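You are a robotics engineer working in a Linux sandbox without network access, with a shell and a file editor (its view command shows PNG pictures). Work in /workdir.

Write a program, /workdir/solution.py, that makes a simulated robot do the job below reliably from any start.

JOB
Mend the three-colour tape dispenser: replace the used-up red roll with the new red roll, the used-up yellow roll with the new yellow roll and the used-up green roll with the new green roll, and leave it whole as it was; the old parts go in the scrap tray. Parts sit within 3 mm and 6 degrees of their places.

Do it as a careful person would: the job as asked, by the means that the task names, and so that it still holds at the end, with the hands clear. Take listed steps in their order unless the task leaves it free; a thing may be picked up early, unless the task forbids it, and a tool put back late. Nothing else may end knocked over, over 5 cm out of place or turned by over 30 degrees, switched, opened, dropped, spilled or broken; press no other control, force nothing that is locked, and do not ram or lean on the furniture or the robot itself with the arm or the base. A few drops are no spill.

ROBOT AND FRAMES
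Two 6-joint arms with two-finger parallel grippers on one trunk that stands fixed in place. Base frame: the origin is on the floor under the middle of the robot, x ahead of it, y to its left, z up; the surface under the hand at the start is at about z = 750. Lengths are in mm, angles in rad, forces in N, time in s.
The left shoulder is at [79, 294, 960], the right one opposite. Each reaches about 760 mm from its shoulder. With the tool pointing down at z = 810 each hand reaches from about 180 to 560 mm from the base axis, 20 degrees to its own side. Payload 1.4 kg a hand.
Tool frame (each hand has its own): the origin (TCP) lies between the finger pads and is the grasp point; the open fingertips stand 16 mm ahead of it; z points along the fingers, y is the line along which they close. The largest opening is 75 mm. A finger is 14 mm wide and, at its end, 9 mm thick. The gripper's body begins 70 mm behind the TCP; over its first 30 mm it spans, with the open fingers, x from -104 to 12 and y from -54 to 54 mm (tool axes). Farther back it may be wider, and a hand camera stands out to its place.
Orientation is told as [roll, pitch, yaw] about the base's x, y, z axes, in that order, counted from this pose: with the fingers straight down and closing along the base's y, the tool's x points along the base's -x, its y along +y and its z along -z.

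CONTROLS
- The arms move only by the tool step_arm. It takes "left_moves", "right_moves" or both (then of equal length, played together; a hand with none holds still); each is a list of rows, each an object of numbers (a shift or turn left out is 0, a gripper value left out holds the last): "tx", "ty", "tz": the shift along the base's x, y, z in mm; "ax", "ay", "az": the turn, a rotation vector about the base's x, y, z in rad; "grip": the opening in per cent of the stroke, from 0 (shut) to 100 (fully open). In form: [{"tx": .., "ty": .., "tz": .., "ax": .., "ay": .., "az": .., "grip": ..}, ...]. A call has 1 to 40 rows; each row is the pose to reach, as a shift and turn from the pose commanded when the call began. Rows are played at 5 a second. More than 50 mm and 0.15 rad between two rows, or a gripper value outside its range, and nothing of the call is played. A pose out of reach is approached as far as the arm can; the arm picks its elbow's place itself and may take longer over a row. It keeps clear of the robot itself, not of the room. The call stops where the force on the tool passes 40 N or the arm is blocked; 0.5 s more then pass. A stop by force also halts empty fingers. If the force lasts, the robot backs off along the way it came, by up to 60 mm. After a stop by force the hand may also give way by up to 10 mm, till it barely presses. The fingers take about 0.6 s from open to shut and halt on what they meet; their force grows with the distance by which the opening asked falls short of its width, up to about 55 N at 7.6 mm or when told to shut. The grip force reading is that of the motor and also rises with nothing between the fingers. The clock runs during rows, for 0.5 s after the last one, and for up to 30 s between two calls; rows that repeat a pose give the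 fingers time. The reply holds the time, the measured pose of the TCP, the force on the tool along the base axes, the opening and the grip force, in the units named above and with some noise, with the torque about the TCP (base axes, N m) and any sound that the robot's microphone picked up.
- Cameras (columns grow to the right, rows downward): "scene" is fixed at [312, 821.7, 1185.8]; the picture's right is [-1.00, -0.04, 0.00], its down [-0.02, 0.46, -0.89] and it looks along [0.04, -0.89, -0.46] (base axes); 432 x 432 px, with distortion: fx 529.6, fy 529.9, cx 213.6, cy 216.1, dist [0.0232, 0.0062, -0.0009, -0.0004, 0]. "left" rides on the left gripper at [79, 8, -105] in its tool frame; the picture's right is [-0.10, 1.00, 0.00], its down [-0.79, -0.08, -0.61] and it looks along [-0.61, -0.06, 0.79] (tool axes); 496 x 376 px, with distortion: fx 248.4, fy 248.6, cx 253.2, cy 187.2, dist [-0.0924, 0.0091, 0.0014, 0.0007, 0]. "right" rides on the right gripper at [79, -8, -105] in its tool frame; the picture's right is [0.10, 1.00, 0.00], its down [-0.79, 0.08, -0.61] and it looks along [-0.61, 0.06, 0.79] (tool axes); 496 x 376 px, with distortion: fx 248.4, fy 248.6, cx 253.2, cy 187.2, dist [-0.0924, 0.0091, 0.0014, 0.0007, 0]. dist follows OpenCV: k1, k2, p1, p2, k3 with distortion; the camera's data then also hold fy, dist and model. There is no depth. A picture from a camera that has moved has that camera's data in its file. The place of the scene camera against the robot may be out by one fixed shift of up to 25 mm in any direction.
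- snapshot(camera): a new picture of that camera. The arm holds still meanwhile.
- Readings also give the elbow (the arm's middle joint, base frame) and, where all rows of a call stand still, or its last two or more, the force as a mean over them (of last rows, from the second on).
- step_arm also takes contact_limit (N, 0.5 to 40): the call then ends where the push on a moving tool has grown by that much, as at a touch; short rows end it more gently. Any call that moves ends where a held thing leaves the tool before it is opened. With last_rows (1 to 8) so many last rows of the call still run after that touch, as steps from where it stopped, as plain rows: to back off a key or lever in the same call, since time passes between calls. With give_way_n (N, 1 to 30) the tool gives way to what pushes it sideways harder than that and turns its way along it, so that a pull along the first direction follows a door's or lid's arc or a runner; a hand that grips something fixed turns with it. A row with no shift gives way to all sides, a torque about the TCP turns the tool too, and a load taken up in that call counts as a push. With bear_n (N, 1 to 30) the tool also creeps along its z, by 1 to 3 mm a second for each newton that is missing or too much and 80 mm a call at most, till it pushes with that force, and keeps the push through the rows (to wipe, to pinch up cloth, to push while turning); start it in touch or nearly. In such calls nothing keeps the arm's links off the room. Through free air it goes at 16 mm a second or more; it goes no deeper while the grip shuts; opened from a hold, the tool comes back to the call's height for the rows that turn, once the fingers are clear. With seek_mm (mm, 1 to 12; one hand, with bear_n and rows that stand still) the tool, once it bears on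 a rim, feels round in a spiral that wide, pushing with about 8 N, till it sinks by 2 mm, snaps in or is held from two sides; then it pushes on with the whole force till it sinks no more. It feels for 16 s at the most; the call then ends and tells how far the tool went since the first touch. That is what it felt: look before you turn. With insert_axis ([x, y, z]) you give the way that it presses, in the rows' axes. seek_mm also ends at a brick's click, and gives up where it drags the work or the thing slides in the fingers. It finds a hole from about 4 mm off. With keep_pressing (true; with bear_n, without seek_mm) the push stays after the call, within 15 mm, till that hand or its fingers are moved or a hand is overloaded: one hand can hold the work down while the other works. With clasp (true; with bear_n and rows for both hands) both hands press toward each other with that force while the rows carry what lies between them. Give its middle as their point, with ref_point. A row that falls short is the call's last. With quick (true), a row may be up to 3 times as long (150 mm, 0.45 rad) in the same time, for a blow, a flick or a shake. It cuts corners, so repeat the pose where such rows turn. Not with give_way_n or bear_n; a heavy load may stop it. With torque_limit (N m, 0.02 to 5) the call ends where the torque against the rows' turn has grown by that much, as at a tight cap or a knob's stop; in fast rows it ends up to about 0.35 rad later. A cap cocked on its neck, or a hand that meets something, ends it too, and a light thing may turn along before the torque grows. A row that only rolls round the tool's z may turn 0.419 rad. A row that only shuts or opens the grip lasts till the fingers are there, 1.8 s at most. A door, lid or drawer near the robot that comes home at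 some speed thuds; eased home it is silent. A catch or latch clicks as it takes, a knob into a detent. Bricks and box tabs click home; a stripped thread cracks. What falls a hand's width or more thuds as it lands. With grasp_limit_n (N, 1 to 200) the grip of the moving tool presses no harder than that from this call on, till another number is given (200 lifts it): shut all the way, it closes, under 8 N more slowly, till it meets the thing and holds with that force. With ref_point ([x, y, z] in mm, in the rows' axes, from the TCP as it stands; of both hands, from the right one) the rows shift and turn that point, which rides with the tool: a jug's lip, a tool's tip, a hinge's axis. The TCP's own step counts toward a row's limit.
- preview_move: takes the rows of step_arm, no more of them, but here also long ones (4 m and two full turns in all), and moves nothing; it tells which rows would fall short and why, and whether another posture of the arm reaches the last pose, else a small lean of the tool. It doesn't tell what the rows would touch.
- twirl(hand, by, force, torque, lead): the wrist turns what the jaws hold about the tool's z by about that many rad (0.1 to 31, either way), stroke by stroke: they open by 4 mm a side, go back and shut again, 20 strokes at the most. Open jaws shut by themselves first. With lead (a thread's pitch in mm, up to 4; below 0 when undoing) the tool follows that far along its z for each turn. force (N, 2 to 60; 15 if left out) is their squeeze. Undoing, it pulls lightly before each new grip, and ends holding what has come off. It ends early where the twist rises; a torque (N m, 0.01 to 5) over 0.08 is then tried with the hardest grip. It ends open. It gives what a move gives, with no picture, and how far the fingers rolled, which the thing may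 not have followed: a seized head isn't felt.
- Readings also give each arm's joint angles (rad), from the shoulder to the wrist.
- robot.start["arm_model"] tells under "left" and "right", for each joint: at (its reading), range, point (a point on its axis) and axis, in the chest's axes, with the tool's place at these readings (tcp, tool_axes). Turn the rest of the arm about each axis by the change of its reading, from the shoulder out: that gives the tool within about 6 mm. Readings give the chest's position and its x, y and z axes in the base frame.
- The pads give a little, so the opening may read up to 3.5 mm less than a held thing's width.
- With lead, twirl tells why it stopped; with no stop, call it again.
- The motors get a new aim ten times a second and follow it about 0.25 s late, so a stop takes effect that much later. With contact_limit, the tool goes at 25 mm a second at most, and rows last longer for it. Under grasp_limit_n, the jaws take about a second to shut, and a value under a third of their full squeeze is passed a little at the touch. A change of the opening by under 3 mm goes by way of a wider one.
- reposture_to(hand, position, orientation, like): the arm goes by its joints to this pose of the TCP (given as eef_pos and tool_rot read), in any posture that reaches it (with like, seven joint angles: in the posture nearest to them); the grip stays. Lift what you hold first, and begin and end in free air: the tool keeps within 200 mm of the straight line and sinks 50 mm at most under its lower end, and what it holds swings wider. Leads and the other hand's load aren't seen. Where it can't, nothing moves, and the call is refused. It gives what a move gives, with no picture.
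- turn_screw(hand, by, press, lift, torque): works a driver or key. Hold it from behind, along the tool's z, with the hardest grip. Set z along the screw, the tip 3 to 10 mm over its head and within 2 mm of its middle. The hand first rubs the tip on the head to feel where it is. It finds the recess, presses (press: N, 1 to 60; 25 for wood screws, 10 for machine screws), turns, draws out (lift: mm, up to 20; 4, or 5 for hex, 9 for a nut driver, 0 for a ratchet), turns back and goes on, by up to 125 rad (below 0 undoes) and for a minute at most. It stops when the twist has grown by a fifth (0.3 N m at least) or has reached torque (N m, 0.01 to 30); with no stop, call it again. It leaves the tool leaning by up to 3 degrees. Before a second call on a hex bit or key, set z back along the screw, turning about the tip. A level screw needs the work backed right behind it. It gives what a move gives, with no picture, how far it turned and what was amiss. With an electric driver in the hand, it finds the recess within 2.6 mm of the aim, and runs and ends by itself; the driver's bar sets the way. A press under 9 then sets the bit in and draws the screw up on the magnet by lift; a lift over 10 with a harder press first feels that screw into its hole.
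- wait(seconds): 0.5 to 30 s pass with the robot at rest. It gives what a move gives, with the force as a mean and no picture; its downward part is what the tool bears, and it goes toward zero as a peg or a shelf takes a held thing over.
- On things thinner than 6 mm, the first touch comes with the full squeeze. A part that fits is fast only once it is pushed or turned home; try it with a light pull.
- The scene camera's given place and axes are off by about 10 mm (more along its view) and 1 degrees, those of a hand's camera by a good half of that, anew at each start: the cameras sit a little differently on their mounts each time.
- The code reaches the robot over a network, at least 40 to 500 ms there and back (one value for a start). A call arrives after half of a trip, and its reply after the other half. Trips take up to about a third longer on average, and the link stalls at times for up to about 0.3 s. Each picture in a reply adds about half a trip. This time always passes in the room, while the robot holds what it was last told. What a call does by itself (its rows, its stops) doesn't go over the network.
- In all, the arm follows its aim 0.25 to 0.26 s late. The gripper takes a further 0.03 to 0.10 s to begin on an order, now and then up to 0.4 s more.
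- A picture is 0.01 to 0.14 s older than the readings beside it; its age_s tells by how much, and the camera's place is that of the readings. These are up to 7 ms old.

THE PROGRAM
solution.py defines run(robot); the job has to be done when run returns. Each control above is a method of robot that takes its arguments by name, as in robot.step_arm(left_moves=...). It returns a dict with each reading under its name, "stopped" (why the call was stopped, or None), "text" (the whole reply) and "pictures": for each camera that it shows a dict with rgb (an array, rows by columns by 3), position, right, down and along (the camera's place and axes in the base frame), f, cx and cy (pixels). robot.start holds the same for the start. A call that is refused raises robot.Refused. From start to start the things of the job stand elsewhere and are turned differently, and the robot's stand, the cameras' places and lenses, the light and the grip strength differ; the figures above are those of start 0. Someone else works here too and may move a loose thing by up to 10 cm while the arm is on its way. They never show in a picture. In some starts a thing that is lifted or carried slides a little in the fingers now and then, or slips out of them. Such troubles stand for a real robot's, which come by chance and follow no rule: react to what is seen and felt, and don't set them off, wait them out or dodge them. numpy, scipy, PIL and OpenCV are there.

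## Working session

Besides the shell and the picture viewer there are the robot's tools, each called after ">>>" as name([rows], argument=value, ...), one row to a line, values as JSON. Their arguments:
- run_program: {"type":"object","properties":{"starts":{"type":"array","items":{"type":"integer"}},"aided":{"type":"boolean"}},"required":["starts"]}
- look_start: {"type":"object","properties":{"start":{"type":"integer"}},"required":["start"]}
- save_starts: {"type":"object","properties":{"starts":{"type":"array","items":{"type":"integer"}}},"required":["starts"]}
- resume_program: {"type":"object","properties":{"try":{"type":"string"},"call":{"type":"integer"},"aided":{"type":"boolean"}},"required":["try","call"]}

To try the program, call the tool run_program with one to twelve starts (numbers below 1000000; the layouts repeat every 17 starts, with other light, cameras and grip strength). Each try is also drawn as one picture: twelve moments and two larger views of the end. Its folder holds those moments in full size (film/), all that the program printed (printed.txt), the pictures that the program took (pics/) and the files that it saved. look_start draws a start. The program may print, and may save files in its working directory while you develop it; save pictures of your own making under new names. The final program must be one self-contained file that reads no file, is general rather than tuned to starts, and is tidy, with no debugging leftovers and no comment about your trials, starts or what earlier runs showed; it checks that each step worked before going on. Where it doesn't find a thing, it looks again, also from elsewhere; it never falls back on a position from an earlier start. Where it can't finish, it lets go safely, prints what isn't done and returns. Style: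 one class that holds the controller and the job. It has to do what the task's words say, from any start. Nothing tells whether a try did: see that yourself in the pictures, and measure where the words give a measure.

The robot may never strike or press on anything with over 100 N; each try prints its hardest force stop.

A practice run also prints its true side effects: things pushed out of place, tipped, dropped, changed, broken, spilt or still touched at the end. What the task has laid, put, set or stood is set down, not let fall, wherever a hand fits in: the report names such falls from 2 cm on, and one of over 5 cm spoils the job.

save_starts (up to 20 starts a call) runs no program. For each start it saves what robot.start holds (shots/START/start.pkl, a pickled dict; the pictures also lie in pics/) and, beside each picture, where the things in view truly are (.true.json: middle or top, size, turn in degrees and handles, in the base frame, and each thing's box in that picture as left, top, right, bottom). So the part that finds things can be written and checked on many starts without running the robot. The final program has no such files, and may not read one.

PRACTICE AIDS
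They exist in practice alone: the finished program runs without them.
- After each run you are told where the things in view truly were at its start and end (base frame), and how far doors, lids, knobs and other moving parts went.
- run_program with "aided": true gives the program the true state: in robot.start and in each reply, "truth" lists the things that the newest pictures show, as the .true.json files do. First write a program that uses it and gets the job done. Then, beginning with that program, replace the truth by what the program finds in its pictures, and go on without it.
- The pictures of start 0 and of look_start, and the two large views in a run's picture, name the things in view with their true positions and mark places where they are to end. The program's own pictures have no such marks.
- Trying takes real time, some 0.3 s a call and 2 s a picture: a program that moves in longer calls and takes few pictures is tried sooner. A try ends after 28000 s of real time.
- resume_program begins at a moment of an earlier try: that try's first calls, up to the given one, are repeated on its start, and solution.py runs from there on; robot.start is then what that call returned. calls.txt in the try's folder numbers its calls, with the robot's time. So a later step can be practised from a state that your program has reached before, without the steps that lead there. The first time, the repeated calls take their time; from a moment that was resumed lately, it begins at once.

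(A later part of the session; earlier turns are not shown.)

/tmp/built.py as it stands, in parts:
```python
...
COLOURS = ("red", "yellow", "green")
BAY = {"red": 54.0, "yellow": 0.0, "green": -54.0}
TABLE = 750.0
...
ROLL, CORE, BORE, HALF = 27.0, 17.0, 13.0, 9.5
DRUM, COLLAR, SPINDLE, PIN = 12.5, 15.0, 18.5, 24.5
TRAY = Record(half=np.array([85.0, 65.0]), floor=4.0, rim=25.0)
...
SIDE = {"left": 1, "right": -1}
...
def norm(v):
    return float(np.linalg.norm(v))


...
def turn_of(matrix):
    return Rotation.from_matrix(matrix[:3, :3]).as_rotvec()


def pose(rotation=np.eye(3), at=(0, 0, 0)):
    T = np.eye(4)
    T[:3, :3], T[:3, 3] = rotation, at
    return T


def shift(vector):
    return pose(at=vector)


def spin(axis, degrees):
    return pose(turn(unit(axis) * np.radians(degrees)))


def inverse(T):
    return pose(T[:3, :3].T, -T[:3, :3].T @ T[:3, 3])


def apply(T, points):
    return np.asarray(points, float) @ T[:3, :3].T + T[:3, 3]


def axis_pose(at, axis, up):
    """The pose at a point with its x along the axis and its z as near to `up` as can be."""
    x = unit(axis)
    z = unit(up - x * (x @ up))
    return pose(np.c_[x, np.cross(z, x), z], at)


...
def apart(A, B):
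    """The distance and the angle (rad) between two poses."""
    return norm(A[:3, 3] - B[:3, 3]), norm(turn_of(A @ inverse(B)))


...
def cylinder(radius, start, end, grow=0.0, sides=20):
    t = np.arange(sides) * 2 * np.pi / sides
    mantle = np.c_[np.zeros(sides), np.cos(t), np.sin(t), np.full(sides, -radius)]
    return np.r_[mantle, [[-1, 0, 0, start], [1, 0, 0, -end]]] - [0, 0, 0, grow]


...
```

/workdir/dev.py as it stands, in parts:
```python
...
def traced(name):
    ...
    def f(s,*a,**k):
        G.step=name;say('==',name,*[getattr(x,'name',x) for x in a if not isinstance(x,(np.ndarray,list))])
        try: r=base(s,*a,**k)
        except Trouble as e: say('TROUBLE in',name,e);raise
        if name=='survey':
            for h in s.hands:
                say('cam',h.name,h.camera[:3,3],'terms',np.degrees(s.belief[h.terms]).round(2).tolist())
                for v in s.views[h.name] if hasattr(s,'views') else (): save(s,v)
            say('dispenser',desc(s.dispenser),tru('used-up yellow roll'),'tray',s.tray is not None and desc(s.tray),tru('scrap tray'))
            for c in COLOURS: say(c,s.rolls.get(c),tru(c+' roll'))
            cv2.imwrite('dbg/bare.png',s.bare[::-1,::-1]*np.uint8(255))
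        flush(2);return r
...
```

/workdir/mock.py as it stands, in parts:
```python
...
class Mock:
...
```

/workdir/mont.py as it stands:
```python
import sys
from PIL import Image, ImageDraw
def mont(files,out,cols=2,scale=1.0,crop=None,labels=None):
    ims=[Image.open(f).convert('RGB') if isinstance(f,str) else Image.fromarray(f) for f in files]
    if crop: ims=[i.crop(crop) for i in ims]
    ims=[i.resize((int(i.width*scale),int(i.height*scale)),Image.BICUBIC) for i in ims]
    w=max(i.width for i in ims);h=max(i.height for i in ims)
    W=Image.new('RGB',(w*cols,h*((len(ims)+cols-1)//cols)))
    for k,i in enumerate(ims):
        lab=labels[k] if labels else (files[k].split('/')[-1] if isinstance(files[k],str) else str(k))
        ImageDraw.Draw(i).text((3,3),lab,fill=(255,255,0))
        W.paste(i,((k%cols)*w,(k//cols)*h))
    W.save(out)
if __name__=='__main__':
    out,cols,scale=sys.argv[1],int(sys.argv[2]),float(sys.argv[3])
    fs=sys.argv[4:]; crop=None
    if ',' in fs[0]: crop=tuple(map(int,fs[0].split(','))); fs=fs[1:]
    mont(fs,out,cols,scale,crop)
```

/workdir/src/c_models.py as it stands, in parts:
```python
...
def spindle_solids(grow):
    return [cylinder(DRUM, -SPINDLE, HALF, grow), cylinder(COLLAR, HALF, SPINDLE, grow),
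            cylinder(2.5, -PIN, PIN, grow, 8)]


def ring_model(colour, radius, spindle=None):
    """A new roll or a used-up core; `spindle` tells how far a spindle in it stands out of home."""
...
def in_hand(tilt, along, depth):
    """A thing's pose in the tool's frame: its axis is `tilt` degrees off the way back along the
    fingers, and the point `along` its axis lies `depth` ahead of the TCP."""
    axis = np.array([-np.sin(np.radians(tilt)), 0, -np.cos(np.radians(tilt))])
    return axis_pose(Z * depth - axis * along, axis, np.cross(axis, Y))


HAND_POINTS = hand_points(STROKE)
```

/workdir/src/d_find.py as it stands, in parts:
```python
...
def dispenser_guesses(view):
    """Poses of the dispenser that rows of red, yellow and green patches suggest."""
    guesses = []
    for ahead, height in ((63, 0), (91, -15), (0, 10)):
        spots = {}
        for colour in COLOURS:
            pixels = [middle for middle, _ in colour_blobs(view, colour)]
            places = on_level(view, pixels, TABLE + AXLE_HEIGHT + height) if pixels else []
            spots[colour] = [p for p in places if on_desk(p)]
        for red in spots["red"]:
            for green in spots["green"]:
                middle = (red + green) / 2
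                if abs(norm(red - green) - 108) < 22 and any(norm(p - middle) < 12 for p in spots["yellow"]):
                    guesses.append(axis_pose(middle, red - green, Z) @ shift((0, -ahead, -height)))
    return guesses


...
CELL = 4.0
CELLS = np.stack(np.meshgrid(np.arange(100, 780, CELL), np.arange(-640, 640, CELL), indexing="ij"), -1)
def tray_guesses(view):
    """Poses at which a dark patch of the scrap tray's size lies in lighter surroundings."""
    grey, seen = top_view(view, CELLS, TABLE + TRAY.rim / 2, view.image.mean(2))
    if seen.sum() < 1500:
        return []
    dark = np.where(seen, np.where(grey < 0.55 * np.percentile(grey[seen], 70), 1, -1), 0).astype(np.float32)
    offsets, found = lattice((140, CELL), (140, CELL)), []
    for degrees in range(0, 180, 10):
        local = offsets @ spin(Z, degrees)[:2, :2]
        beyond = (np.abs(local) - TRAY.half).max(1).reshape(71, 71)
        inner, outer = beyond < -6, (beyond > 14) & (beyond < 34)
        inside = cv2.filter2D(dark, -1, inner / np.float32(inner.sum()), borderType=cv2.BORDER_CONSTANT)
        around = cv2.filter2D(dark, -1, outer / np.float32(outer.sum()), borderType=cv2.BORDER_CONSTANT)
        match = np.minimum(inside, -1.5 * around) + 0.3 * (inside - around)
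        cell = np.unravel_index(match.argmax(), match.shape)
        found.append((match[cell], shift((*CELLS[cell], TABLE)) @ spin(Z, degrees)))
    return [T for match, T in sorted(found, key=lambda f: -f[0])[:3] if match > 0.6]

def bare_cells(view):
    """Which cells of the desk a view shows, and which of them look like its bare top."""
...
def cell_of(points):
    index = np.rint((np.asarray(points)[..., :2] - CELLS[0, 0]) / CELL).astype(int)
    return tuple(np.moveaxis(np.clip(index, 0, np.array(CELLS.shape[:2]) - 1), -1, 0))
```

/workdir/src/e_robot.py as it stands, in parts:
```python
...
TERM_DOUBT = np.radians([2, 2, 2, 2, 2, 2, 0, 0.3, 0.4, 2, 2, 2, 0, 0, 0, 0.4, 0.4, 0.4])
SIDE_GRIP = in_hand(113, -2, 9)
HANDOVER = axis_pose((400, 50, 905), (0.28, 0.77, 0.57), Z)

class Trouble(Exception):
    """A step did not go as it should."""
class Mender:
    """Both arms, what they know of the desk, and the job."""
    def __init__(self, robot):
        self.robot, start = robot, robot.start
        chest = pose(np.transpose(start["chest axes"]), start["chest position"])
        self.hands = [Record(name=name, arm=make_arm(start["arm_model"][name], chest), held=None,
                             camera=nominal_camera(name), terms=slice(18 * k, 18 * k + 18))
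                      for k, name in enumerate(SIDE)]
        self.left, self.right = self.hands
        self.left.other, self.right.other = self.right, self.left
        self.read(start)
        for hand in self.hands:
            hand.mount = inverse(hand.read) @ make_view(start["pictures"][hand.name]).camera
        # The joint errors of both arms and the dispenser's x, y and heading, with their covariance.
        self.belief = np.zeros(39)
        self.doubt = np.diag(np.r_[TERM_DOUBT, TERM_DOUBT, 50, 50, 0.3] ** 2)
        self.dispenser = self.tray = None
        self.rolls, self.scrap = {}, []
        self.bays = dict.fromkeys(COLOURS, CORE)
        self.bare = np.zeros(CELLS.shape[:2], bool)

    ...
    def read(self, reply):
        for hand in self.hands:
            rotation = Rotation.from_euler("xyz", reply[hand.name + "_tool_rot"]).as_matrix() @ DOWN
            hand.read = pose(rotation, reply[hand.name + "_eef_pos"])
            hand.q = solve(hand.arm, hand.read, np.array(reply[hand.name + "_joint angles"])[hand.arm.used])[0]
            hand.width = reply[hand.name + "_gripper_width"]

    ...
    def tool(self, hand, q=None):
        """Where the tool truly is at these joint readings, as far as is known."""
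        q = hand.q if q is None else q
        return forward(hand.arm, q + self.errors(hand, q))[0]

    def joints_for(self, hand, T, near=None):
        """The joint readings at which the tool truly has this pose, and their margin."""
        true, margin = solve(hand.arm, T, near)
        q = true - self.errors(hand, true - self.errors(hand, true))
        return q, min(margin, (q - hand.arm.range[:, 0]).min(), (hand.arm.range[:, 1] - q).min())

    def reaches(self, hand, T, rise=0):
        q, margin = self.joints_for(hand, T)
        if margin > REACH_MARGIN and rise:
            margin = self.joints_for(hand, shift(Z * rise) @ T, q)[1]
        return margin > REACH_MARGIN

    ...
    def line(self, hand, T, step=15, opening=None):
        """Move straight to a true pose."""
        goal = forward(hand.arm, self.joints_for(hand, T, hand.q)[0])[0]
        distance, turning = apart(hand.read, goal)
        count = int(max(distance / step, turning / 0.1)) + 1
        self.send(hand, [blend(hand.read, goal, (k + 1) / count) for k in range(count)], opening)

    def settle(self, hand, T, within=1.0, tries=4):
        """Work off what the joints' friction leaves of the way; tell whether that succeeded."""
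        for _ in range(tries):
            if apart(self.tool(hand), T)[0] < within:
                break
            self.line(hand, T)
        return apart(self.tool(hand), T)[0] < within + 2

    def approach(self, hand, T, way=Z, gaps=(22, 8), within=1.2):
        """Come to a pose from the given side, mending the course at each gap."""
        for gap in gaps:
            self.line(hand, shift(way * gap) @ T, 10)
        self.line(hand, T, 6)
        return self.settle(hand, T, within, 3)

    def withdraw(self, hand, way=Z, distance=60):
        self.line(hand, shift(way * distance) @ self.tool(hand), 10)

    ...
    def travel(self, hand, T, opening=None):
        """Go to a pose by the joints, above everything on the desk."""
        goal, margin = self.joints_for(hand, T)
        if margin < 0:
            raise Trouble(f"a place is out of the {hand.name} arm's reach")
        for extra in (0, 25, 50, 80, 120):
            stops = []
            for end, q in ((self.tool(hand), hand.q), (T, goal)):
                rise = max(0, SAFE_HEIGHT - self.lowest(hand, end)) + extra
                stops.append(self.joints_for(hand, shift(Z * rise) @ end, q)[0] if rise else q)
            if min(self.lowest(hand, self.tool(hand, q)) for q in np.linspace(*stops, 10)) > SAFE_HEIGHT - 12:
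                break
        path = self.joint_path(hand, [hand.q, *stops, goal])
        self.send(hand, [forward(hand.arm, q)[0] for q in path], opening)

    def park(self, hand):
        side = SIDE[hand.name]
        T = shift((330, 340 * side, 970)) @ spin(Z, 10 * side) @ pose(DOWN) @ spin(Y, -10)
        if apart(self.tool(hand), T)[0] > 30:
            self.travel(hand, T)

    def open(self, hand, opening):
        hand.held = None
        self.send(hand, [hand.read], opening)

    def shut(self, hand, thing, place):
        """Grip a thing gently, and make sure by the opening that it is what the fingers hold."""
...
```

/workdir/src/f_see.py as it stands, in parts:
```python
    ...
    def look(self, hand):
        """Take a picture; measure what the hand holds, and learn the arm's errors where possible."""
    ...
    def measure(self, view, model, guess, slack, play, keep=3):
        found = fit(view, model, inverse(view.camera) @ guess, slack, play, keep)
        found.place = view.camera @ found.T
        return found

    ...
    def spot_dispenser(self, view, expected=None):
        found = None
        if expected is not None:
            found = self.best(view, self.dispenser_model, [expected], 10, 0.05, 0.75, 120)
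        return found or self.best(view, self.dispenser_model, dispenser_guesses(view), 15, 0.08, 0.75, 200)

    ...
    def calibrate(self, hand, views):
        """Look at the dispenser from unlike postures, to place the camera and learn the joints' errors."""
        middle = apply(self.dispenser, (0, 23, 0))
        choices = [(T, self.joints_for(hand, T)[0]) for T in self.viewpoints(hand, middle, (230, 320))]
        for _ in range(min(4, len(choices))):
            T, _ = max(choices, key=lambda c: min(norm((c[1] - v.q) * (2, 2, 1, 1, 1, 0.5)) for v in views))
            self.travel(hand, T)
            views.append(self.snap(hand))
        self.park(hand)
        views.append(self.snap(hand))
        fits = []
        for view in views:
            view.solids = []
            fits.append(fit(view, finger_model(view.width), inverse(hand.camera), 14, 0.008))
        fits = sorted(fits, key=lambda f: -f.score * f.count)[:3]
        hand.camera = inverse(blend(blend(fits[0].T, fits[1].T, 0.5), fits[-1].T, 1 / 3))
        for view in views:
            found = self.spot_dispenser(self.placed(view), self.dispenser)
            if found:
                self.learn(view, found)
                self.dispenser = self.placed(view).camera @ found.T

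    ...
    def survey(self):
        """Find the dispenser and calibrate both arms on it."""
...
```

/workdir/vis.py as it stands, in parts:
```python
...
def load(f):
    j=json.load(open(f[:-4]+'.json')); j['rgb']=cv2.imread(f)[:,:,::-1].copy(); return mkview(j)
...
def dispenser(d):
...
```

```bash
cd /workdir; cat runs/008_start*/log.txt
```

```text
[0 t0] == survey
[12 t21]   learn right v0 0.75/342 miss [-1.3 -0.8 -5.5] [-0.4  3.1  0.4] 
[12 t21]   learn right v6 0.91/364 miss [6.6 0.7 3.2] [ 0.5 -0.1 -0.6] 
[12 t21]   learn right v8 0.82/322 miss [-0.3  2.3 -0.9] [0.4 0.6 0.1] 
[12 t21]   learn right v10 0.83/438 miss [-3.8  2.4  0.3] [0.9 0.7 0.2] 
[22 t43]   learn left v0 0.98/477 miss [-16.1   6.3  -3.4] [1.2 0.6 0.2] 
[22 t43]   learn left v14 0.90/445 miss [ 0.9 -4.9  8.1] [-0.5 -0.2  0.4] 
[22 t43]   learn left v16 0.91/412 miss [-0.1 -0.6  4.5] [-0.1 -0.1 -0.4] 
[22 t43]   learn left v18 1.00/501 miss [0.6 0.  1.3] [-0.5  0.  -0. ] 
[22 t43]   learn left v20 0.90/422 miss [ 0.2  1.2 -0.1] [-0.1 -0.   0.2] 
[22 t43]   learn left v22 0.89/335 miss [-0.7  3.1 -2.9] [0.  0.1 0.2] 
[22 t43] cam left [  76.6    5.3 -107.2] terms [-1.75, -1.22, 0.44, -1.09, -1.37, -0.58, 0.0, 0.08, 0.09, 0.52, 0.51, 0.28, 0.0, 0.0, 0.0, 0.15, -0.07, 0.11]
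[22 t43] cam right [  79.3   -9.1 -110.5] terms [1.45, -0.21, 0.01, -2.32, 1.73, 0.16, 0.0, 0.02, -0.05, 0.94, 0.27, 0.03, 0.0, 0.0, 0.0, 0.18, -0.16, 0.01]
[22 t43] dispenser [388.2  78.9 793.4] ax[79 62  0] [384.  72. 795.] tray [471.6 347.6 747. ] ax[100   9  -2] [471. 338. 762.]
[22 t43] red [589.3 -41.6 749.7] [572. -43. 759.]
[22 t43] yellow [ 280.9 -297.   757. ] [ 265. -298.  759.]
[22 t43] green [382.6 -89.5 755.7] [370. -93. 759.]
[22 t43] cpu 29.445441316
[0 t0] == survey
[14 t32]   learn right v0 0.89/339 miss [ 3.6 -0.5  6.6] [-0.5 -3.8 -0.2] 
[14 t32]   learn right v3 0.94/425 miss [-11.    7.6   3.3] [ 1.8 -0.7 -0.1] 
[14 t32]   learn right v6 0.89/450 miss [-0.2  1.2  0.7] [ 1.  0. -0.] 
[14 t32]   learn right v8 0.85/363 miss [-0.8  4.2 -0.8] [0.3 0.1 0.4] 
[14 t32]   learn right v11 0.77/386 miss [ 2.7 -1.4 -1.1] [ 0.6 -0.   0.2] 
[14 t32]   learn right v14 0.89/351 miss [-1.4 -2.3 -2.2] [-0.1 -0.1  0.1] 
[26 t59]   learn left v17 0.89/405 miss [ 11.3 -29.7  14.1] [-5.4 -2.5 -1.1] 
[26 t59]   learn left v19 0.98/383 miss [-0.5  4.6 -0. ] [ 0.  -0.2  0.3] 
[26 t59]   learn left v22 0.89/436 miss [-3.4 -2.2 -3.2] [-0.8  0.8 -0.2] 
[26 t59]   learn left v24 0.98/379 miss [ 1.5  1.  -0.6] [-0.4 -0.2  0. ] 
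[26 t59]   learn left v26 0.99/144 miss [-6.7  2.9 -3.8] [-0.1  1.  -0.3] 
[26 t59] cam left [  77.9   10.2 -102.7] terms [-0.55, -1.16, 0.32, 4.37, 0.29, 1.11, 0.0, 0.14, 0.14, 1.27, 0.81, 0.12, 0.0, 0.0, 0.0, 0.18, 0.1, 0.05]
[26 t59] cam right [  75.2   -8.7 -102.3] terms [0.23, -1.63, 1.38, 2.09, -1.22, -2.48, 0.0, 0.13, 0.09, 0.54, -0.85, 0.24, 0.0, 0.0, 0.0, 0.34, -0.18, 0.09]
[26 t59] dispenser [458.7 -19.  795. ] ax[-53  85   0] [482. -24. 795.] tray [385.5 193.6 749.4] ax[-99  13  -3] [411. 190. 762.]
[26 t59] red [ 404.1 -300.4  754.7] [ 418. -298.  763.]
[26 t59] yellow [ 475.9 -380.2  748.8] [ 486. -375.  759.]
[26 t59] green [ 494.8 -285.5  757.7] [ 505. -274.  763.]
[26 t59] cpu 29.273374666000002
[0 t0] == survey
[13 t30]   learn right v0 0.99/532 miss [-6.1  2.1 -2.3] [0.3 1.8 0.2] 
[13 t30]   learn right v3 0.92/422 miss [1.7 4.3 4.8] [ 0.2 -0.3 -0.7] 
[13 t30]   learn right v6 0.96/462 miss [2.  6.4 3.4] [0.5 1.1 0.5] 
[13 t30]   learn right v8 0.80/403 miss [2.1 2.3 1.1] [ 0.7  0.3 -0.1] 
[13 t30]   learn right v11 0.86/402 miss [-3.2 -1.9 -0.4] [-0.3  0.6  0.4] 
[13 t30]   learn right v13 0.99/142 miss [-0.4 -4.5 -5.5] [-0.5  0.8  0.2] 
[27 t66]   learn left v0 1.00/517 miss [  5.9 -14.2   8.9] [-2.8 -1.4  2.7] 
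[27 t66]   learn left v16 0.76/369 miss [ 1.2 -0.2  2.6] [-0.8 -0.3 -0.1] 
[27 t66]   learn left v19 0.90/448 miss [ 2.4 -3.2  6.3] [-0.6 -0.4  0.5] 
[27 t66]   learn left v21 0.81/344 miss [-1.8 -2.3 -0.6] [-0.6  0.4 -0.2] 
[27 t66]   learn left v24 0.97/374 miss [2.4 1.6 1.6] [-0.2 -0.3  0.3] 
[27 t66] cam left [  78.7   10.7 -102.6] terms [-0.55, 0.65, -0.36, 2.5, 1.66, -2.06, 0.0, -0.02, 0.04, 0.93, -1.15, 0.05, 0.0, 0.0, 0.0, -0.19, -0.06, 0.02]
[27 t66] cam right [  83.1   -6.7 -109.3] terms [1.17, -1.78, 1.08, -1.07, 0.33, 1.15, 0.0, 0.16, -0.02, 0.69, -1.4, 0.12, 0.0, 0.0, 0.0, 0.0, -0.19, 0.05]
[27 t66] dispenser [387.6  -6.6 796. ] ax[-13  99   0] [391. -13. 795.] tray [376.2 215.1 748.8] ax[-99  13   0] [381. 207. 762.]
[27 t66] red [508.9 -97.5 756.3] [ 509. -103.  759.]
[27 t66] yellow [ 280.  -196.   755.2] [ 281. -198.  759.]
[27 t66] green [ 293.4 -371.1  757.2] [ 294. -375.  759.]
[27 t66] cpu 33.924745868
```

```bash
cd /workdir; python3 mont.py v/m.png 3 0.62 runs/008_start0/dbg/{004,006,008,010,014,016}_?.jpg; python3 mont.py v/n.png 3 1.6 runs/008_start*/dbg/bare.png
```

```text
(no output)
```

View /workdir/v/m.png

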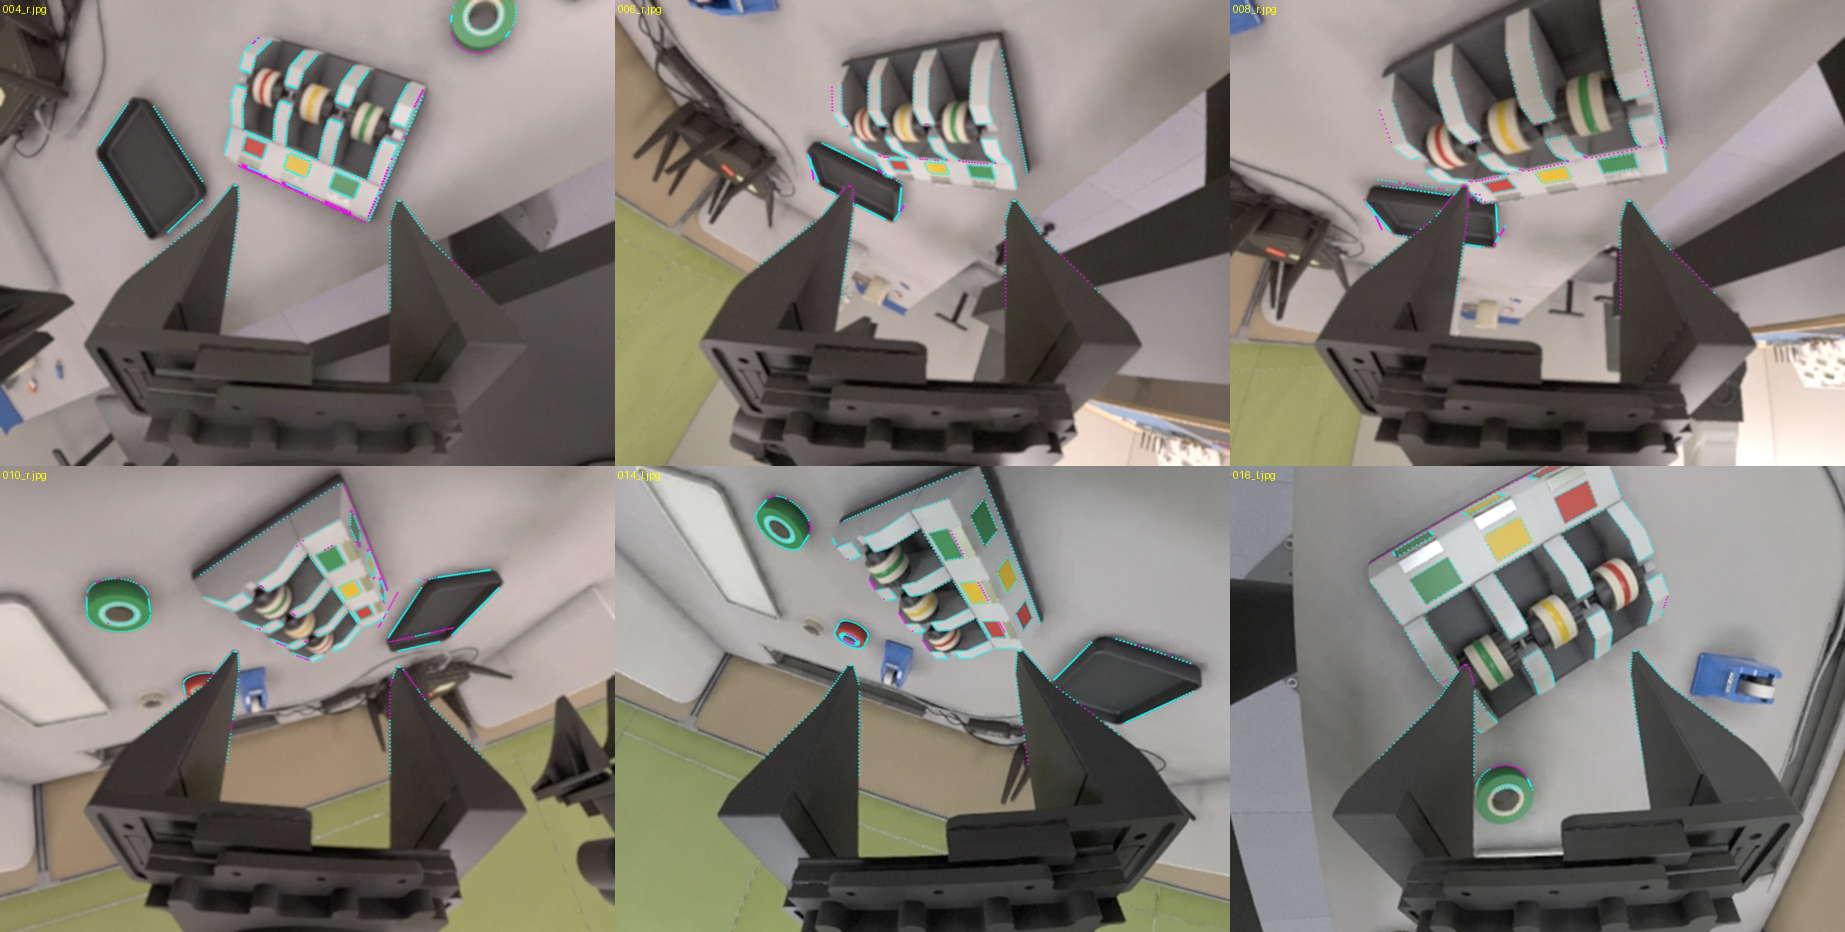

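View /workdir/v/n.png

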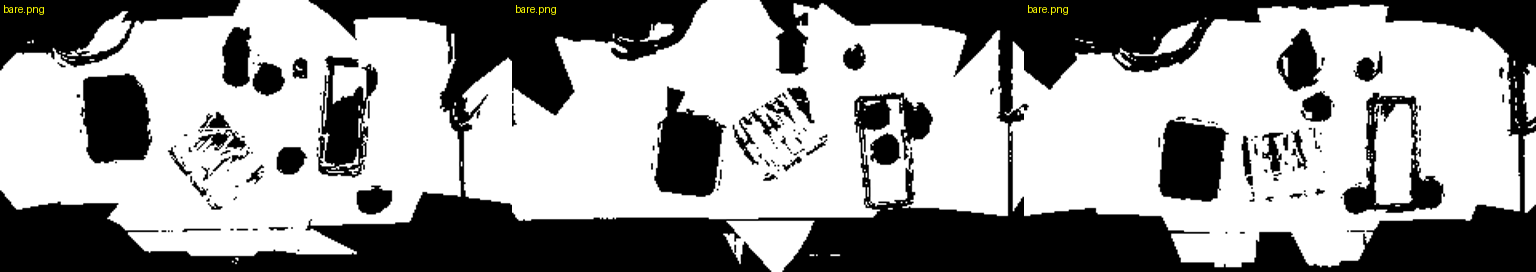

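```bash
cd /workdir; python3 - <<'E' 2>&1 | grep -v "^$" | head -24 | cut -c1-130
import cProfile,pstats,os,mock,dev
os.chdir('/tmp/mock')
cProfile.run("dev.run(mock.Mock(0))",'/tmp/p');pstats.Stats('/tmp/p').sort_stats('cumtime').print_stats('built',18)
E
```

```text
Mon Dec 21 13:29:01 2026    /tmp/p
         4659195 function calls (4654446 primitive calls) in 41.705 seconds
   Ordered by: cumulative time
   List reduced from 434 to 143 due to restriction <'built'>
   List reduced from 143 to 18 due to restriction <18>
   ncalls  tottime  percall  cumtime  percall filename:lineno(function)
        1    0.000    0.000   41.705   41.705 {built-in method builtins.exec}
        1    0.000    0.000   41.602   41.602 /tmp/built.py:922(mend)
        1    0.000    0.000   41.409   41.409 /tmp/built.py:907(survey)
      120    0.017    0.000   26.018    0.217 /tmp/built.py:313(fit)
        2    0.001    0.000   23.326   11.663 /tmp/built.py:871(calibrate)
       60    0.001    0.000   22.256    0.371 /tmp/built.py:809(best)
      110    0.002    0.000   22.253    0.202 /tmp/built.py:804(measure)
      364    1.678    0.005   18.155    0.050 /tmp/built.py:262(track)
       11    0.000    0.000   17.169    1.561 /tmp/built.py:821(spot_dispenser)
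        1    0.000    0.000   16.790   16.790 /tmp/built.py:893(note)
8184/3494    0.010    0.000   14.455    0.004 {built-in method builtins.max}
        4    0.000    0.000   14.446    3.612 /tmp/built.py:895(surest)
       33    0.000    0.000    8.985    0.272 /tmp/built.py:901(<genexpr>)
       30    0.000    0.000    8.985    0.299 /tmp/built.py:830(spot_roll)
      120    1.911    0.016    7.773    0.065 /tmp/built.py:292(sweep)
     1236    0.144    0.000    7.450    0.006 /tmp/built.py:223(in_sight)
     1236    3.547    0.003    6.931    0.006 /tmp/built.py:118(hidden)
     1206    0.130    0.000    6.648    0.006 /tmp/built.py:232(visible_edges)
```

```bash
cd /workdir; python3 - <<'E'
import re
s=open('src/f_see.py').read()
s=s.replace("[expected], 10, 0.05, 0.75, 120)","[expected], 10, 0.05, 0.66, 120)").replace("15, 0.08, 0.75, 200)","15, 0.08, 0.66, 200)")
s=s.replace("""        for view in views:
            self.bare |= bare_cells(view)[1]
""","""        for view in views:
            seen, bare = bare_cells(view)
            self.bare += 2.0 * bare - seen
""")
open('src/f_see.py','w').write(s)
s=open('src/e_robot.py').read()
s=s.replace("self.bare = np.zeros(CELLS.shape[:2], bool)","self.bare = np.zeros(CELLS.shape[:2])")
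s=s.replace("""        goal, margin = self.joints_for(hand, T)
        if margin < 0:""","""        now = self.tool(hand)
        if norm(now[:2, 3] - T[:2, 3]) < 25 and apart(now, T)[1] < 0.6:
            return self.line(hand, T, 25, opening)
        goal, margin = self.joints_for(hand, T)
        if margin < 0:""").replace("for end, q in ((self.tool(hand), hand.q), (T, goal)):","for end, q in ((now, hand.q), (T, goal)):")
open('src/e_robot.py','w').write(s)
s=open('src/d_find.py').read()
s=s.replace("""                    guesses.append(axis_pose(middle, red - green, Z) @ shift((0, -ahead, -height)))
    return guesses""","""                    guess = axis_pose(middle, red - green, Z) @ shift((0, -ahead, -height))
                    if all(apart(guess, other)[0] > 10 for other in guesses):
                        guesses.append(guess)
    return guesses""")
open('src/d_find.py','w').write(s)
s=open('dev.py').read()
s=s.replace("s.bare[::-1,::-1]*np.uint8(255)","np.uint8(255-s.relief()[::-1,::-1]*3)")
open('dev.py','w').write(s)
E
cat >> src/c_models.py <<'E'

def used_core(colour, spindle=0):
    return Record(name=f"used-up {colour} roll", radius=CORE, force=12, model=ring_model(colour, CORE, spindle),
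                  solids=[cylinder(CORE + 1, -HALF - 1, HALF + 1)] + spindle_solids(1))


def new_roll(colour, spindle=None):
    return Record(name=f"new {colour} roll", radius=ROLL, force=18, model=ring_model(colour, ROLL, spindle),
                  solids=[cylinder(ROLL + 1, -HALF - 1, HALF + 1)] + spindle_solids(1))


BARE_SPINDLE = Record(name="spindle", radius=COLLAR, force=18, model=spindle_model, solids=spindle_solids(1))

E
cat > src/g_job.py <<'E'
    # ---------------------------------------------------------------------------- planning

    def relief(self):
        """How high things may stand on each cell of the desk."""
        heights = np.where(self.bare > 0, 0.0, 40.0)
        cells = np.dstack([CELLS, np.full(heights.shape, TABLE)])
        if self.tray is not None:
            beyond = (np.abs(apply(inverse(self.tray), cells)[..., :2]) - TRAY.half).max(2)
            heights[beyond < 10] = TRAY.rim
            heights[beyond < -10] = 0
        for places, radius in ((self.rolls.values(), ROLL), (self.scrap, CORE)):
            for place in places:
                heights[np.linalg.norm(CELLS - place[:2], axis=2) < radius + 5] = 24
        local = apply(inverse(self.dispenser), cells)
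        heights[(np.abs(local[..., 0]) < 96) & (np.abs(local[..., 1] - 23) < 84)] = 72
        return heights

    def from_above(self, hand, place, grips, heights=None):
        """The reachable tool pose, with one of these grips on an upright thing, that keeps the hand
        clearest of the things around; returns it with its crowding, or None."""
        heights = self.relief() if heights is None else heights
        options = []
        for rank, grip in enumerate(grips):
            for yaw in range(-100, 101, 20):
                T = axis_pose(place, Z, hand.arm.points[0] - place) @ spin(X, yaw) @ inverse(grip)
                points = apply(T, HAND_POINTS)
                points = points[np.linalg.norm(points[:, :2] - place[:2], axis=1) > ROLL + 7]
                below = heights[cell_of(points)]
                crowding = np.maximum(0, TABLE + below + 6 - points[:, 2])[below > 0].sum()
                options.append((crowding + 20 * rank + 0.3 * abs(yaw), crowding, T, grip))
        for _, crowding, T, grip in sorted(options, key=lambda option: option[0]):
            if self.reaches(hand, T, 90):
                return Record(T=T, grip=grip, crowding=crowding)
        return None

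    def at_bay(self, colour, grips):
        """The reachable tool pose, as upright as may be, that has a held thing in a bay."""
        for side in (0, -8, 8, -16, 16, -22, 22):
            for grip in grips:
                if self.reaches(self.right, self.bay(colour) @ spin(X, side) @ inverse(grip), 70):
                    return spin(X, side), grip
        raise Trouble(f"the {colour} bay is out of reach")

    def bay(self, colour):
        return self.dispenser @ shift(X * BAY[colour])

    def free_spot(self, colour):
        """A bare place on the desk that both hands reach with room to spare."""
        heights = self.relief()
        room = cv2.distanceTransform(np.uint8(heights == 0), cv2.DIST_L2, 5) * CELL
        known = np.array([*self.rolls.values(), self.dispenser[:3, 3], self.tray[:3, 3]])
        stretch = np.max([np.linalg.norm(CELLS - hand.arm.points[0][:2], axis=2) for hand in self.hands], 0)
        merit = np.minimum(room, 65) - 0.25 * np.maximum(stretch - 480, 0)
        merit[(room < ROLL + 8) | (CELLS[..., 0] < known[:, 0].min()) | (stretch > 640)] = -np.inf
        for _ in range(12):
            cell = np.unravel_index(merit.argmax(), merit.shape)
            if merit[cell] == -np.inf:
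                break
            spot = np.r_[CELLS[cell], TABLE + HALF]
            if all(self.from_above(hand, spot, TOP_GRIPS, heights) for hand in self.hands):
                return spot
            merit[np.linalg.norm(CELLS - spot[:2], axis=2) < 25] = -np.inf
        raise Trouble(f"there is no free place for the new {colour} roll")

    # ---------------------------------------------------------------------------- the job

    def over(self, hand, place, grips, find, opening=None, rise=55):
        """Go above an upright thing and look for it; returns its place and the plan to reach it."""
        for _ in range(3):
            plan = self.from_above(hand, place, grips() if callable(grips) else grips)
            if plan is None:
                raise Trouble(f"a place is out of the {hand.name} arm's reach")
            self.travel(hand, shift(Z * rise) @ plan.T, opening)
            seen = find(self.look(hand), place)
            if seen is None:
                raise Trouble("a thing is not where it was")
            plan.T, change, place = shift(seen - place) @ plan.T, norm(seen - place), seen
            if change < 18:
                return place, plan
        raise Trouble("a thing does not stay in its place")

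    def finder(self, thing):
        def find(view, place):
            found = self.measure(view, thing.model, axis_pose(place, Z, X), 16, 0.03)
            return found.place[:3, 3] if found.score > 0.55 else None
        return find

    def pick(self, hand, thing, place, grips, held=None, height=0):
        """Take an upright thing from above and lift it."""
        held = held or thing
        place, plan = self.over(hand, place, grips, self.finder(thing), 2 * held.radius + 17)
        self.approach(hand, plan.T)
        self.shut(hand, held, axis_pose(place + Z * height, Z, X))
        self.withdraw(hand)
        return place

    def put_down(self, hand, T):
        self.approach(hand, T, gaps=(20,), within=2)
        self.open(hand, 2 * hand.held.radius + 15)
        self.withdraw(hand)

    def stage(self, colour):
        """Bring the new roll to where the left hand can work on it."""
        plan = self.from_above(self.left, self.rolls[colour], TOP_GRIPS[:3])
        if plan and plan.crowding < 60:
            return
        spot = self.free_spot(colour)
        self.park(self.left)
        self.pick(self.right, new_roll(colour), self.rolls[colour], TOP_GRIPS)
        del self.rolls[colour]
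        plan = self.from_above(self.right, spot, [self.right.holds])
        self.travel(self.right, shift(Z * 55) @ plan.T)
        self.look(self.right)
        self.put_down(self.right, plan.T @ plan.grip @ inverse(self.right.holds))
        self.rolls[colour] = spot

    def take_out(self, colour):
        """Lift the used-up roll with its spindle out of its bay."""
        hand, core = self.right, used_core(colour)
        self.park(self.left)
        side, grip = self.at_bay(colour, SIDE_GRIPS)
        self.travel(hand, shift(Z * 45) @ self.bay(colour) @ side @ inverse(grip), 2 * CORE + 14)
        view = self.look(hand)
        if not view.dispenser:
            raise Trouble("the dispenser is not where it was")
        place = self.bay(colour) @ side
        self.measure(view, core.model, place, 5, 0.03)
        self.approach(hand, place @ inverse(grip))
        self.shut(hand, core, place)
        self.withdraw(hand)
        self.bays[colour] = 0
        self.look(hand)

    def hand_over(self, giver, grip):
        """Pass a ring on: the right hand holds it from the side, the left from the collar's end."""
        taker, thing = giver.other, giver.held
        quarter = spin(X, 90 * SIDE[giver.name])
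        self.travel(giver, (HANDOVER if giver is self.right else HANDOVER @ spin(X, -90)) @ inverse(giver.holds))
        self.look(giver)
        place = self.tool(giver) @ giver.holds @ quarter
        ways = {"left": place[:3, 0], "right": (place if giver is self.left else place @ inverse(quarter))[:3, 2]}
        way = ways[taker.name]
        self.travel(taker, shift(way * 75) @ place @ inverse(grip), 2 * thing.radius + 15)
        for gap, slack in ((75, 15), (32, 5)):
            if gap < 75:
                self.line(taker, shift(way * gap) @ place @ inverse(grip))
            found = self.measure(self.look(taker), thing.model, place, slack, 0.04)
            if found.score < 0.5:
                raise Trouble(f"the {taker.name} hand does not see the {thing.name}")
            place = found.place
        self.approach(taker, place @ inverse(grip), way, (20, 8))
        self.shut(taker, thing, place)
        self.open(giver, 2 * thing.radius + 15)
        self.withdraw(giver, ways[giver.name], 70)
        self.park(giver)
        self.look(taker)

    def scrap_core(self, colour):
        """Stand the used-up roll in the scrap tray; the tray's floor pushes the spindle half out."""
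        hand = self.left
        spots = [np.array([x, 0, TRAY.floor + HALF]) for x in (-46, 46, 0)]
        spot = max(spots, key=lambda s: min([norm(apply(self.tray, s) - p) for p in self.scrap], default=0))

        def find(view, _):
            found = self.measure(view, tray_model, self.tray, 20, 0.03)
            if found.score < 0.6:
                return None
            self.tray = found.place
            return np.r_[apply(self.tray, spot)[:2], TABLE + spot[2]]
        place, plan = self.over(hand, np.r_[apply(self.tray, spot)[:2], TABLE + spot[2]], [hand.holds], find, rise=70)
        self.put_down(hand, shift(Z) @ plan.T @ plan.grip @ inverse(hand.holds))
        self.scrap.append(place)

    def draw_spindle(self, colour):
        plan = self.from_above(self.left, self.rolls[colour] + Z * STANDS_OUT, COLLAR_GRIPS)
        grip = shift(plan.grip[:3, 0] * -STANDS_OUT) @ plan.grip
        self.scrap[-1] = self.pick(self.left, used_core(colour, STANDS_OUT), self.scrap[-1], [grip],
                                   BARE_SPINDLE, STANDS_OUT)
        self.look(self.left)

    def thread(self, colour):
        """Put the spindle into the new roll, nose first, till its pin stands on the desk."""
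        hand, roll = self.left, new_roll(colour)
        grip = hand.holds @ shift(-X * STANDS_OUT)
        place, plan = self.over(hand, self.rolls[colour], [grip], self.finder(roll))

        def aim(gap):
            T = plan.T @ plan.grip
            return pose(T[:3, :3], place + Z * (STANDS_OUT + gap)) @ inverse(hand.holds)
        self.line(hand, aim(30))
        place = self.finder(roll)(self.look(hand), place)
        self.line(hand, aim(20))
        self.settle(hand, aim(17))
        if not self.approach(hand, aim(1), gaps=(8,), within=2):
            raise Trouble("the spindle does not go in")
        self.open(hand, 2 * COLLAR + 17)
        self.withdraw(hand, distance=30)
        self.rolls[colour] = place

    def lift_roll(self, colour):
        self.pick(self.left, new_roll(colour, STANDS_OUT), self.rolls[colour], TOP_GRIPS[:3], new_roll(colour, 0))
        del self.rolls[colour]
        self.look(self.left)

    def seat(self, colour):
        """Lower the new roll with its spindle into the bay."""
        hand = self.right
        side, _ = self.at_bay(colour, [hand.holds])

        def aim(gap, along=-1.0):
            return self.bay(colour) @ shift((along, 0, gap)) @ side @ inverse(hand.holds)
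        self.travel(hand, aim(65))
        self.look(hand)
        self.line(hand, aim(38))
        self.look(hand)
        self.line(hand, aim(33))
        self.settle(hand, aim(30), 0.8)
        if not self.approach(hand, aim(0), gaps=(22, 12), within=1.5):
            raise Trouble("the roll does not go in")
        self.settle(hand, aim(0, 1.0))
        self.look(hand)
        self.open(hand, 2 * ROLL + 12)
        self.withdraw(hand)
        self.bays[colour] = ROLL
        self.measure(self.look(hand), new_roll(colour, 0).model, self.bay(colour), 8, 0.1)

    def mend(self):
        self.survey()
        for colour in COLOURS:
            self.stage(colour)
            self.take_out(colour)
            self.hand_over(self.right, TOP_GRIPS[0])
            self.scrap_core(colour)
            self.draw_spindle(colour)
            self.thread(colour)
            self.lift_roll(colour)
            self.hand_over(self.left, SIDE_GRIPS[0])
            self.seat(colour)
        self.park(self.right)


def run(robot):
    Mender(robot).mend()
E
python3 - <<'E'
s=open('/workdir/src/e_robot.py').read()
s=s.replace("SIDE_GRIP = in_hand(113, -2, 9)\n","""STANDS_OUT = PIN - HALF
SIDE_GRIPS = [in_hand(tilt, -2, 9) for tilt in (113, 120)]
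TOP_GRIPS = [in_hand(tilt, 0, 12) for tilt in (17, 25, 32, 39)]
COLLAR_GRIPS = [in_hand(tilt, 14, 8) for tilt in (17, 25, 32)]
""")
open('/workdir/src/e_robot.py','w').write(s)
E
cat > t_plan.py <<'E'
from mock import *
import json
def truth(s):
    T={}
    for f in glob.glob(f'/workdir/shots/{s}/pics/*.true.json'):
        for t in json.load(open(f))['things']: T[t['name']]=t
    return T
for s in range(17):
    m=Mender(Mock(s));T=truth(s);c=lambda n:np.array(T[n]['centre'])
    m.dispenser=axis_pose(c('used-up yellow roll'),c('used-up red roll')-c('used-up green roll'),Z);m.bare+=1
    m.tray=shift((*c('scrap tray')[:2],750))@spin(Z,T['scrap tray']['yaw']+90);m.rolls={k:c(k+' roll') for k in COLOURS}
    o=f'{s:2} '
    for k in COLOURS:
        try: side,g=m.at_bay(k,SIDE_GRIPS);o+=f" bay {np.degrees(turn_of(side)[0]):3.0f}/{[g is x for x in SIDE_GRIPS].index(True)}"
        except Trouble: o+=' BAY!!!'
        for h in m.hands:
            p=m.from_above(h,m.rolls[k],TOP_GRIPS);o+=f" {h.name[0]}"+(f"{[p.grip is x for x in TOP_GRIPS].index(True)}:{p.crowding:<3.0f}" if p else '--   ')
        o+=' |'
    for x in(-46,0,46):
        p=m.from_above(m.left,apply(m.tray,(x,0,13.5)),TOP_GRIPS[:1]);o+=f' {p.crowding:.0f}' if p else ' TRAY!!'
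    print(o,m.free_spot('red'))
E
time python3 t_plan.py
```

```text
 0  bay   0/0 l3:0   r1:0   | bay   0/0 l3:0   r0:0   | bay   0/0 l0:0   r0:0   | 0 0 0 [ 268.  -132.   759.5]
 1  bay   0/0 l--    r0:0   | bay   0/0 l--    r0:0   | bay   0/0 l--    r0:0   | 0 0 0 [464.  -20.  759.5]
 2  bay  -8/0 l1:0   r0:0   | bay  -8/0 l0:0   r0:0   | bay  -8/0 l3:0   r0:0   | 0 0 0 [320.  -52.  759.5]
 3  bay   0/0 l0:0   r0:0   | bay   0/0 l0:0   r3:0   | bay   0/0 l--    r0:0   | 0 0 0 [460.    0.  759.5]
 4  bay   0/1 l3:258 r0:0   | bay   0/0 l0:0   r0:0   | bay   0/0 l--    r0:0   | 0 0 0 [ 412.  -124.   759.5]
 5  bay   0/1 l3:0   r0:0   | bay   0/0 l--    r0:0   | bay   0/0 l0:0   r0:0   | 0 0 0 [388.  -24.  759.5]
 6  bay   0/0 l--    r0:0   | bay   0/0 l2:48  r0:0   | bay   0/0 l--    r0:0   | 0 0 3 [ 188.  -160.   759.5]
 7  BAY!!! l2:0   r0:0   | bay   0/0 l0:0   r0:0   | bay   0/0 l1:0   r0:0   | 0 0 0 [316.  -16.  759.5]
 8  bay   0/0 l2:257 r0:0   | bay   0/0 l1:0   r0:0   | bay   0/0 l--    r0:0   | 0 0 0 [516.    0.  759.5]
 9  bay -16/1 l--    r0:0   | bay  -8/0 l0:0   r0:0   | bay   0/0 l--    r2:0   | 0 0 0 [496.  -72.  759.5]
10  bay   0/0 l0:0   r0:0   | bay   0/0 l--    r0:0   | bay   0/0 l--    r0:0   | 3 0 0 [ 192.  -160.   759.5]
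11  bay -16/1 l--    r0:0   | bay  -8/1 l--    r2:0   | bay  -8/0 l0:0   r0:0   | 0 0 0 [508.  -76.  759.5]
12  bay   0/0 l0:0   r0:0   | bay   0/0 l1:0   r0:0   | bay   0/0 l3:0   r0:0   | 0 0 0 [444.   -4.  759.5]
13  bay   0/0 l--    r0:0   | bay   0/0 l--    r0:0   | bay   0/0 l0:0   r0:0   | 0 0 0 [264.   92.  759.5]
14  bay  -8/0 l--    r0:0   | bay  -8/0 l--    r0:0   | bay  -8/0 l--    r0:0   | 0 0 0 [600.   24.  759.5]
15  bay   0/0 l--    r0:0   | bay   0/0 l--    r0:0   | bay   0/0 l--    r0:0   | 0 0 0 [480.    8.  759.5]
16  bay   0/0 l2:0   r0:0   | bay   0/0 l--    r0:0   | bay   0/0 l0:0   r0:0   | 0 0 0 [468.    0.  759.5]
real	1m8.943s
user	1m7.883s
sys	0m0.786s
```

>>> run_program(starts=[12], aided=true)

```text
start 12: the program ran to its end; ended at 103 s after 34 calls; force stops 0; side effects: none; picture: runs/009_start12/film.png
truly, at the start (base frame, mm): three-colour tape dispenser middle [297.0, 49.0, 778.0], turned -130.0 degrees; ribbed spindle middle [349.0, 76.0, 795.0], turned -135.0 degrees; ribbed spindle middle [314.0, 35.0, 795.0], turned -135.0 degrees; ribbed spindle middle [279.0, -7.0, 795.0], turned -135.0 degrees; red roll middle [232.0, -138.0, 759.0], turned -164.0 degrees; yellow roll middle [416.0, -126.0, 759.0], turned -4.0 degrees; green roll middle [324.0, -271.0, 763.0], turned -122.0 degrees; used-up red roll middle [349.0, 76.0, 795.0], turned 50.0 degrees; used-up yellow roll middle [314.0, 35.0, 795.0], turned 50.0 degrees; used-up green roll middle [279.0, -7.0, 795.0], turned 50.0 degrees; scrap top [415.0, 280.0, 754.0], turned -116.0 degrees; supply tray middle [307.0, -263.0, 756.0], turned -91.0 degrees; scrap tray middle [415.0, 280.0, 762.0], turned -116.0 degrees; clear tape roll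 middle [551.0, -172.0, 756.0], turned -90.0 degrees; empty tape core middle [572.0, -17.0, 787.0], turned 100.0 degrees; tape spindle middle [572.0, -13.0, 787.0], turned 90.0 degrees
truly, at the end (base frame, mm): three-colour tape dispenser middle [297.0, 49.0, 778.0], turned -130.0 degrees; ribbed spindle middle [349.0, 76.0, 795.0], turned -135.0 degrees; ribbed spindle middle [314.0, 35.0, 795.0], turned -135.0 degrees; ribbed spindle middle [279.0, -7.0, 795.0], turned -135.0 degrees; red roll middle [232.0, -138.0, 759.0], turned -164.0 degrees; yellow roll middle [416.0, -126.0, 759.0], turned -4.0 degrees; green roll middle [324.0, -271.0, 763.0], turned -122.0 degrees; used-up red roll middle [349.0, 76.0, 795.0], turned 50.0 degrees; used-up yellow roll middle [314.0, 35.0, 795.0], turned 50.0 degrees; used-up green roll middle [279.0, -7.0, 795.0], turned 50.0 degrees; scrap top [415.0, 280.0, 754.0], turned -116.0 degrees; supply tray middle [307.0, -263.0, 756.0], turned -91.0 degrees; scrap tray middle [415.0, 280.0, 762.0], turned -116.0 degrees; clear tape roll middle [551.0, -172.0, 756.0], turned -90.0 degrees; front right aerial middle [620.0, 353.0, 820.0], turned to -16.2 degrees (shut 0.0, open -75.0); tape dispenser middle [562.0, -13.0, 776.0], turned -90.0 degrees
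truly, parts that move: front right aerial turns from 0 (shut) to -75 (open) degrees: -16.2 at the start, -16.2 to -16.2 on the way, -16.2 at the end; right aerial turns from 0 (shut) to -75 (open) degrees: -5.1 at the start, -5.1 to -5.1 on the way, -5.1 at the end; tape end slides from 0 (shut) to 90 (open) mm: 0 at the start, 0 to 0 on the way, 0 at the end
ne 71, in shut
    try: return super().shut(hand,thing,place)
                ~~~~~~~~~~~~^^^^^^^^^^^^^^^^^^
  File "/tmp/built.py", line 777, in shut
    raise Trouble(f"the {hand.name} hand closed to {width} mm on the {thing.name}")
dev.Trouble: the right hand closed to 0.0 mm on the new red roll
```

```bash
cd /workdir; grep -v "learn\|cam " runs/009_start12/log.txt | cut -c1-200 | head -90
```

```text
[0 t0] == survey
[24 t58] dispenser [313.   40.4 793.9] ax[63 77  0] [314.  35. 795.] tray [413.4 287.8 750.5] ax[-91  42   0] [415. 280. 762.]
[24 t58] red [ 237.  -137.1  759.1] [ 232. -138.  759.]
[24 t58] yellow [ 417.8 -123.1  748.6] [ 416. -126.  759.]
[24 t58] green [ 338.5 -277.9  760.8] [ 324. -271.  763.]
[24 t58] == stage red
[24 t58] == pick right new red roll
[26 t90]   measure v26 0.95/146 [ 233.2 -133.4  758.7] ax[  0   0 100] off [-3.8  3.7 -0.4] 0.2deg
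[27 t92] !! step_arm None ["right hand out of reach, approached as far as the arm can: row 4 (row 4: the arm would meet the robot's body; short by 3.0 mm and 0.0 rad)"]
[28 t93] !! step_arm None ["right hand out of reach, approached as far as the arm can: row 1 (row 1: the arm would meet the robot's body; short by 10.0 mm and 0.0 rad)"]
[29 t94] !! step_arm None ["right hand out of reach, approached as far as the arm can: row 1 (row 1: the arm would meet the robot's body; short by 5.0 mm and 0.0 rad)"]
[30 t95] !! step_arm None ["right hand out of reach, approached as far as the arm can: row 1 (row 1: the arm would meet the robot's body; short by 12.0 mm and 0.0 rad)"]
[31 t96] !! step_arm None ["right hand out of reach, approached as far as the arm can: row 1 (row 1: the arm would meet the robot's body; short by 13.0 mm and 0.0 rad)"]
[32 t96] !! step_arm None ["right hand out of reach, approached as far as the arm can: row 1 (row 1: the arm would meet the robot's body; short by 11.0 mm and 0.0 rad)"]
[32 t96]   settle right 3 calls err [ 0.6  0.8 24.5] 0.3deg False
[34 t103]   shut right on new red roll w 70.3 f 0.0
[34 t103] TROUBLE in pick the right hand closed to 0.0 mm on the new red roll
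[34 t103] TROUBLE in stage the right hand closed to 0.0 mm on the new red roll
[34 t103] Traceback (most recent call last):
  File "/workdir/dev.py", line 97, in run
    try: m.mend()
         ~~~~~~^^
  File "/tmp/built.py", line 1173, in mend
    self.stage(colour)
    ~~~~~~~~~~^^^^^^^^
  File "/workdir/dev.py", line 81, in f
    try: r=base(s,*a,**k)
           ~~~~^^^^^^^^^^
  File "/tmp/built.py", line 1052, in stage
    self.pick(self.right, new_roll(colour), self.rolls[colour], TOP_GRIPS)
    ~~~~~~~~~^^^^^^^^^^^^^^^^^^^^^^^^^^^^^^^^^^^^^^^^^^^^^^^^^^^^^^^^^^^^^
  File "/workdir/dev.py", line 81, in f
    try: r=base(s,*a,**k)
           ~~~~^^^^^^^^^^
  File "/tmp/built.py", line 1036, in pick
    self.shut(hand, held, axis_pose(place + Z * height, Z, X))
    ~~~~~~~~~^^^^^^^^^^^^^^^^^^^^^^^^^^^^^^^^^^^^^^^^^^^^^^^^^
  File "/workdir/dev.py", line 71, in shut
    try: return super().shut(hand,thing,place)
                ~~~~~~~~~~~~^^^^^^^^^^^^^^^^^^
  File "/tmp/built.py", line 777, in shut
    raise Trouble(f"the {hand.name} hand closed to {width} mm on the {thing.name}")
dev.Trouble: the right hand closed to 0.0 mm on the new red roll

[34 t103] cpu 41.769723716
```

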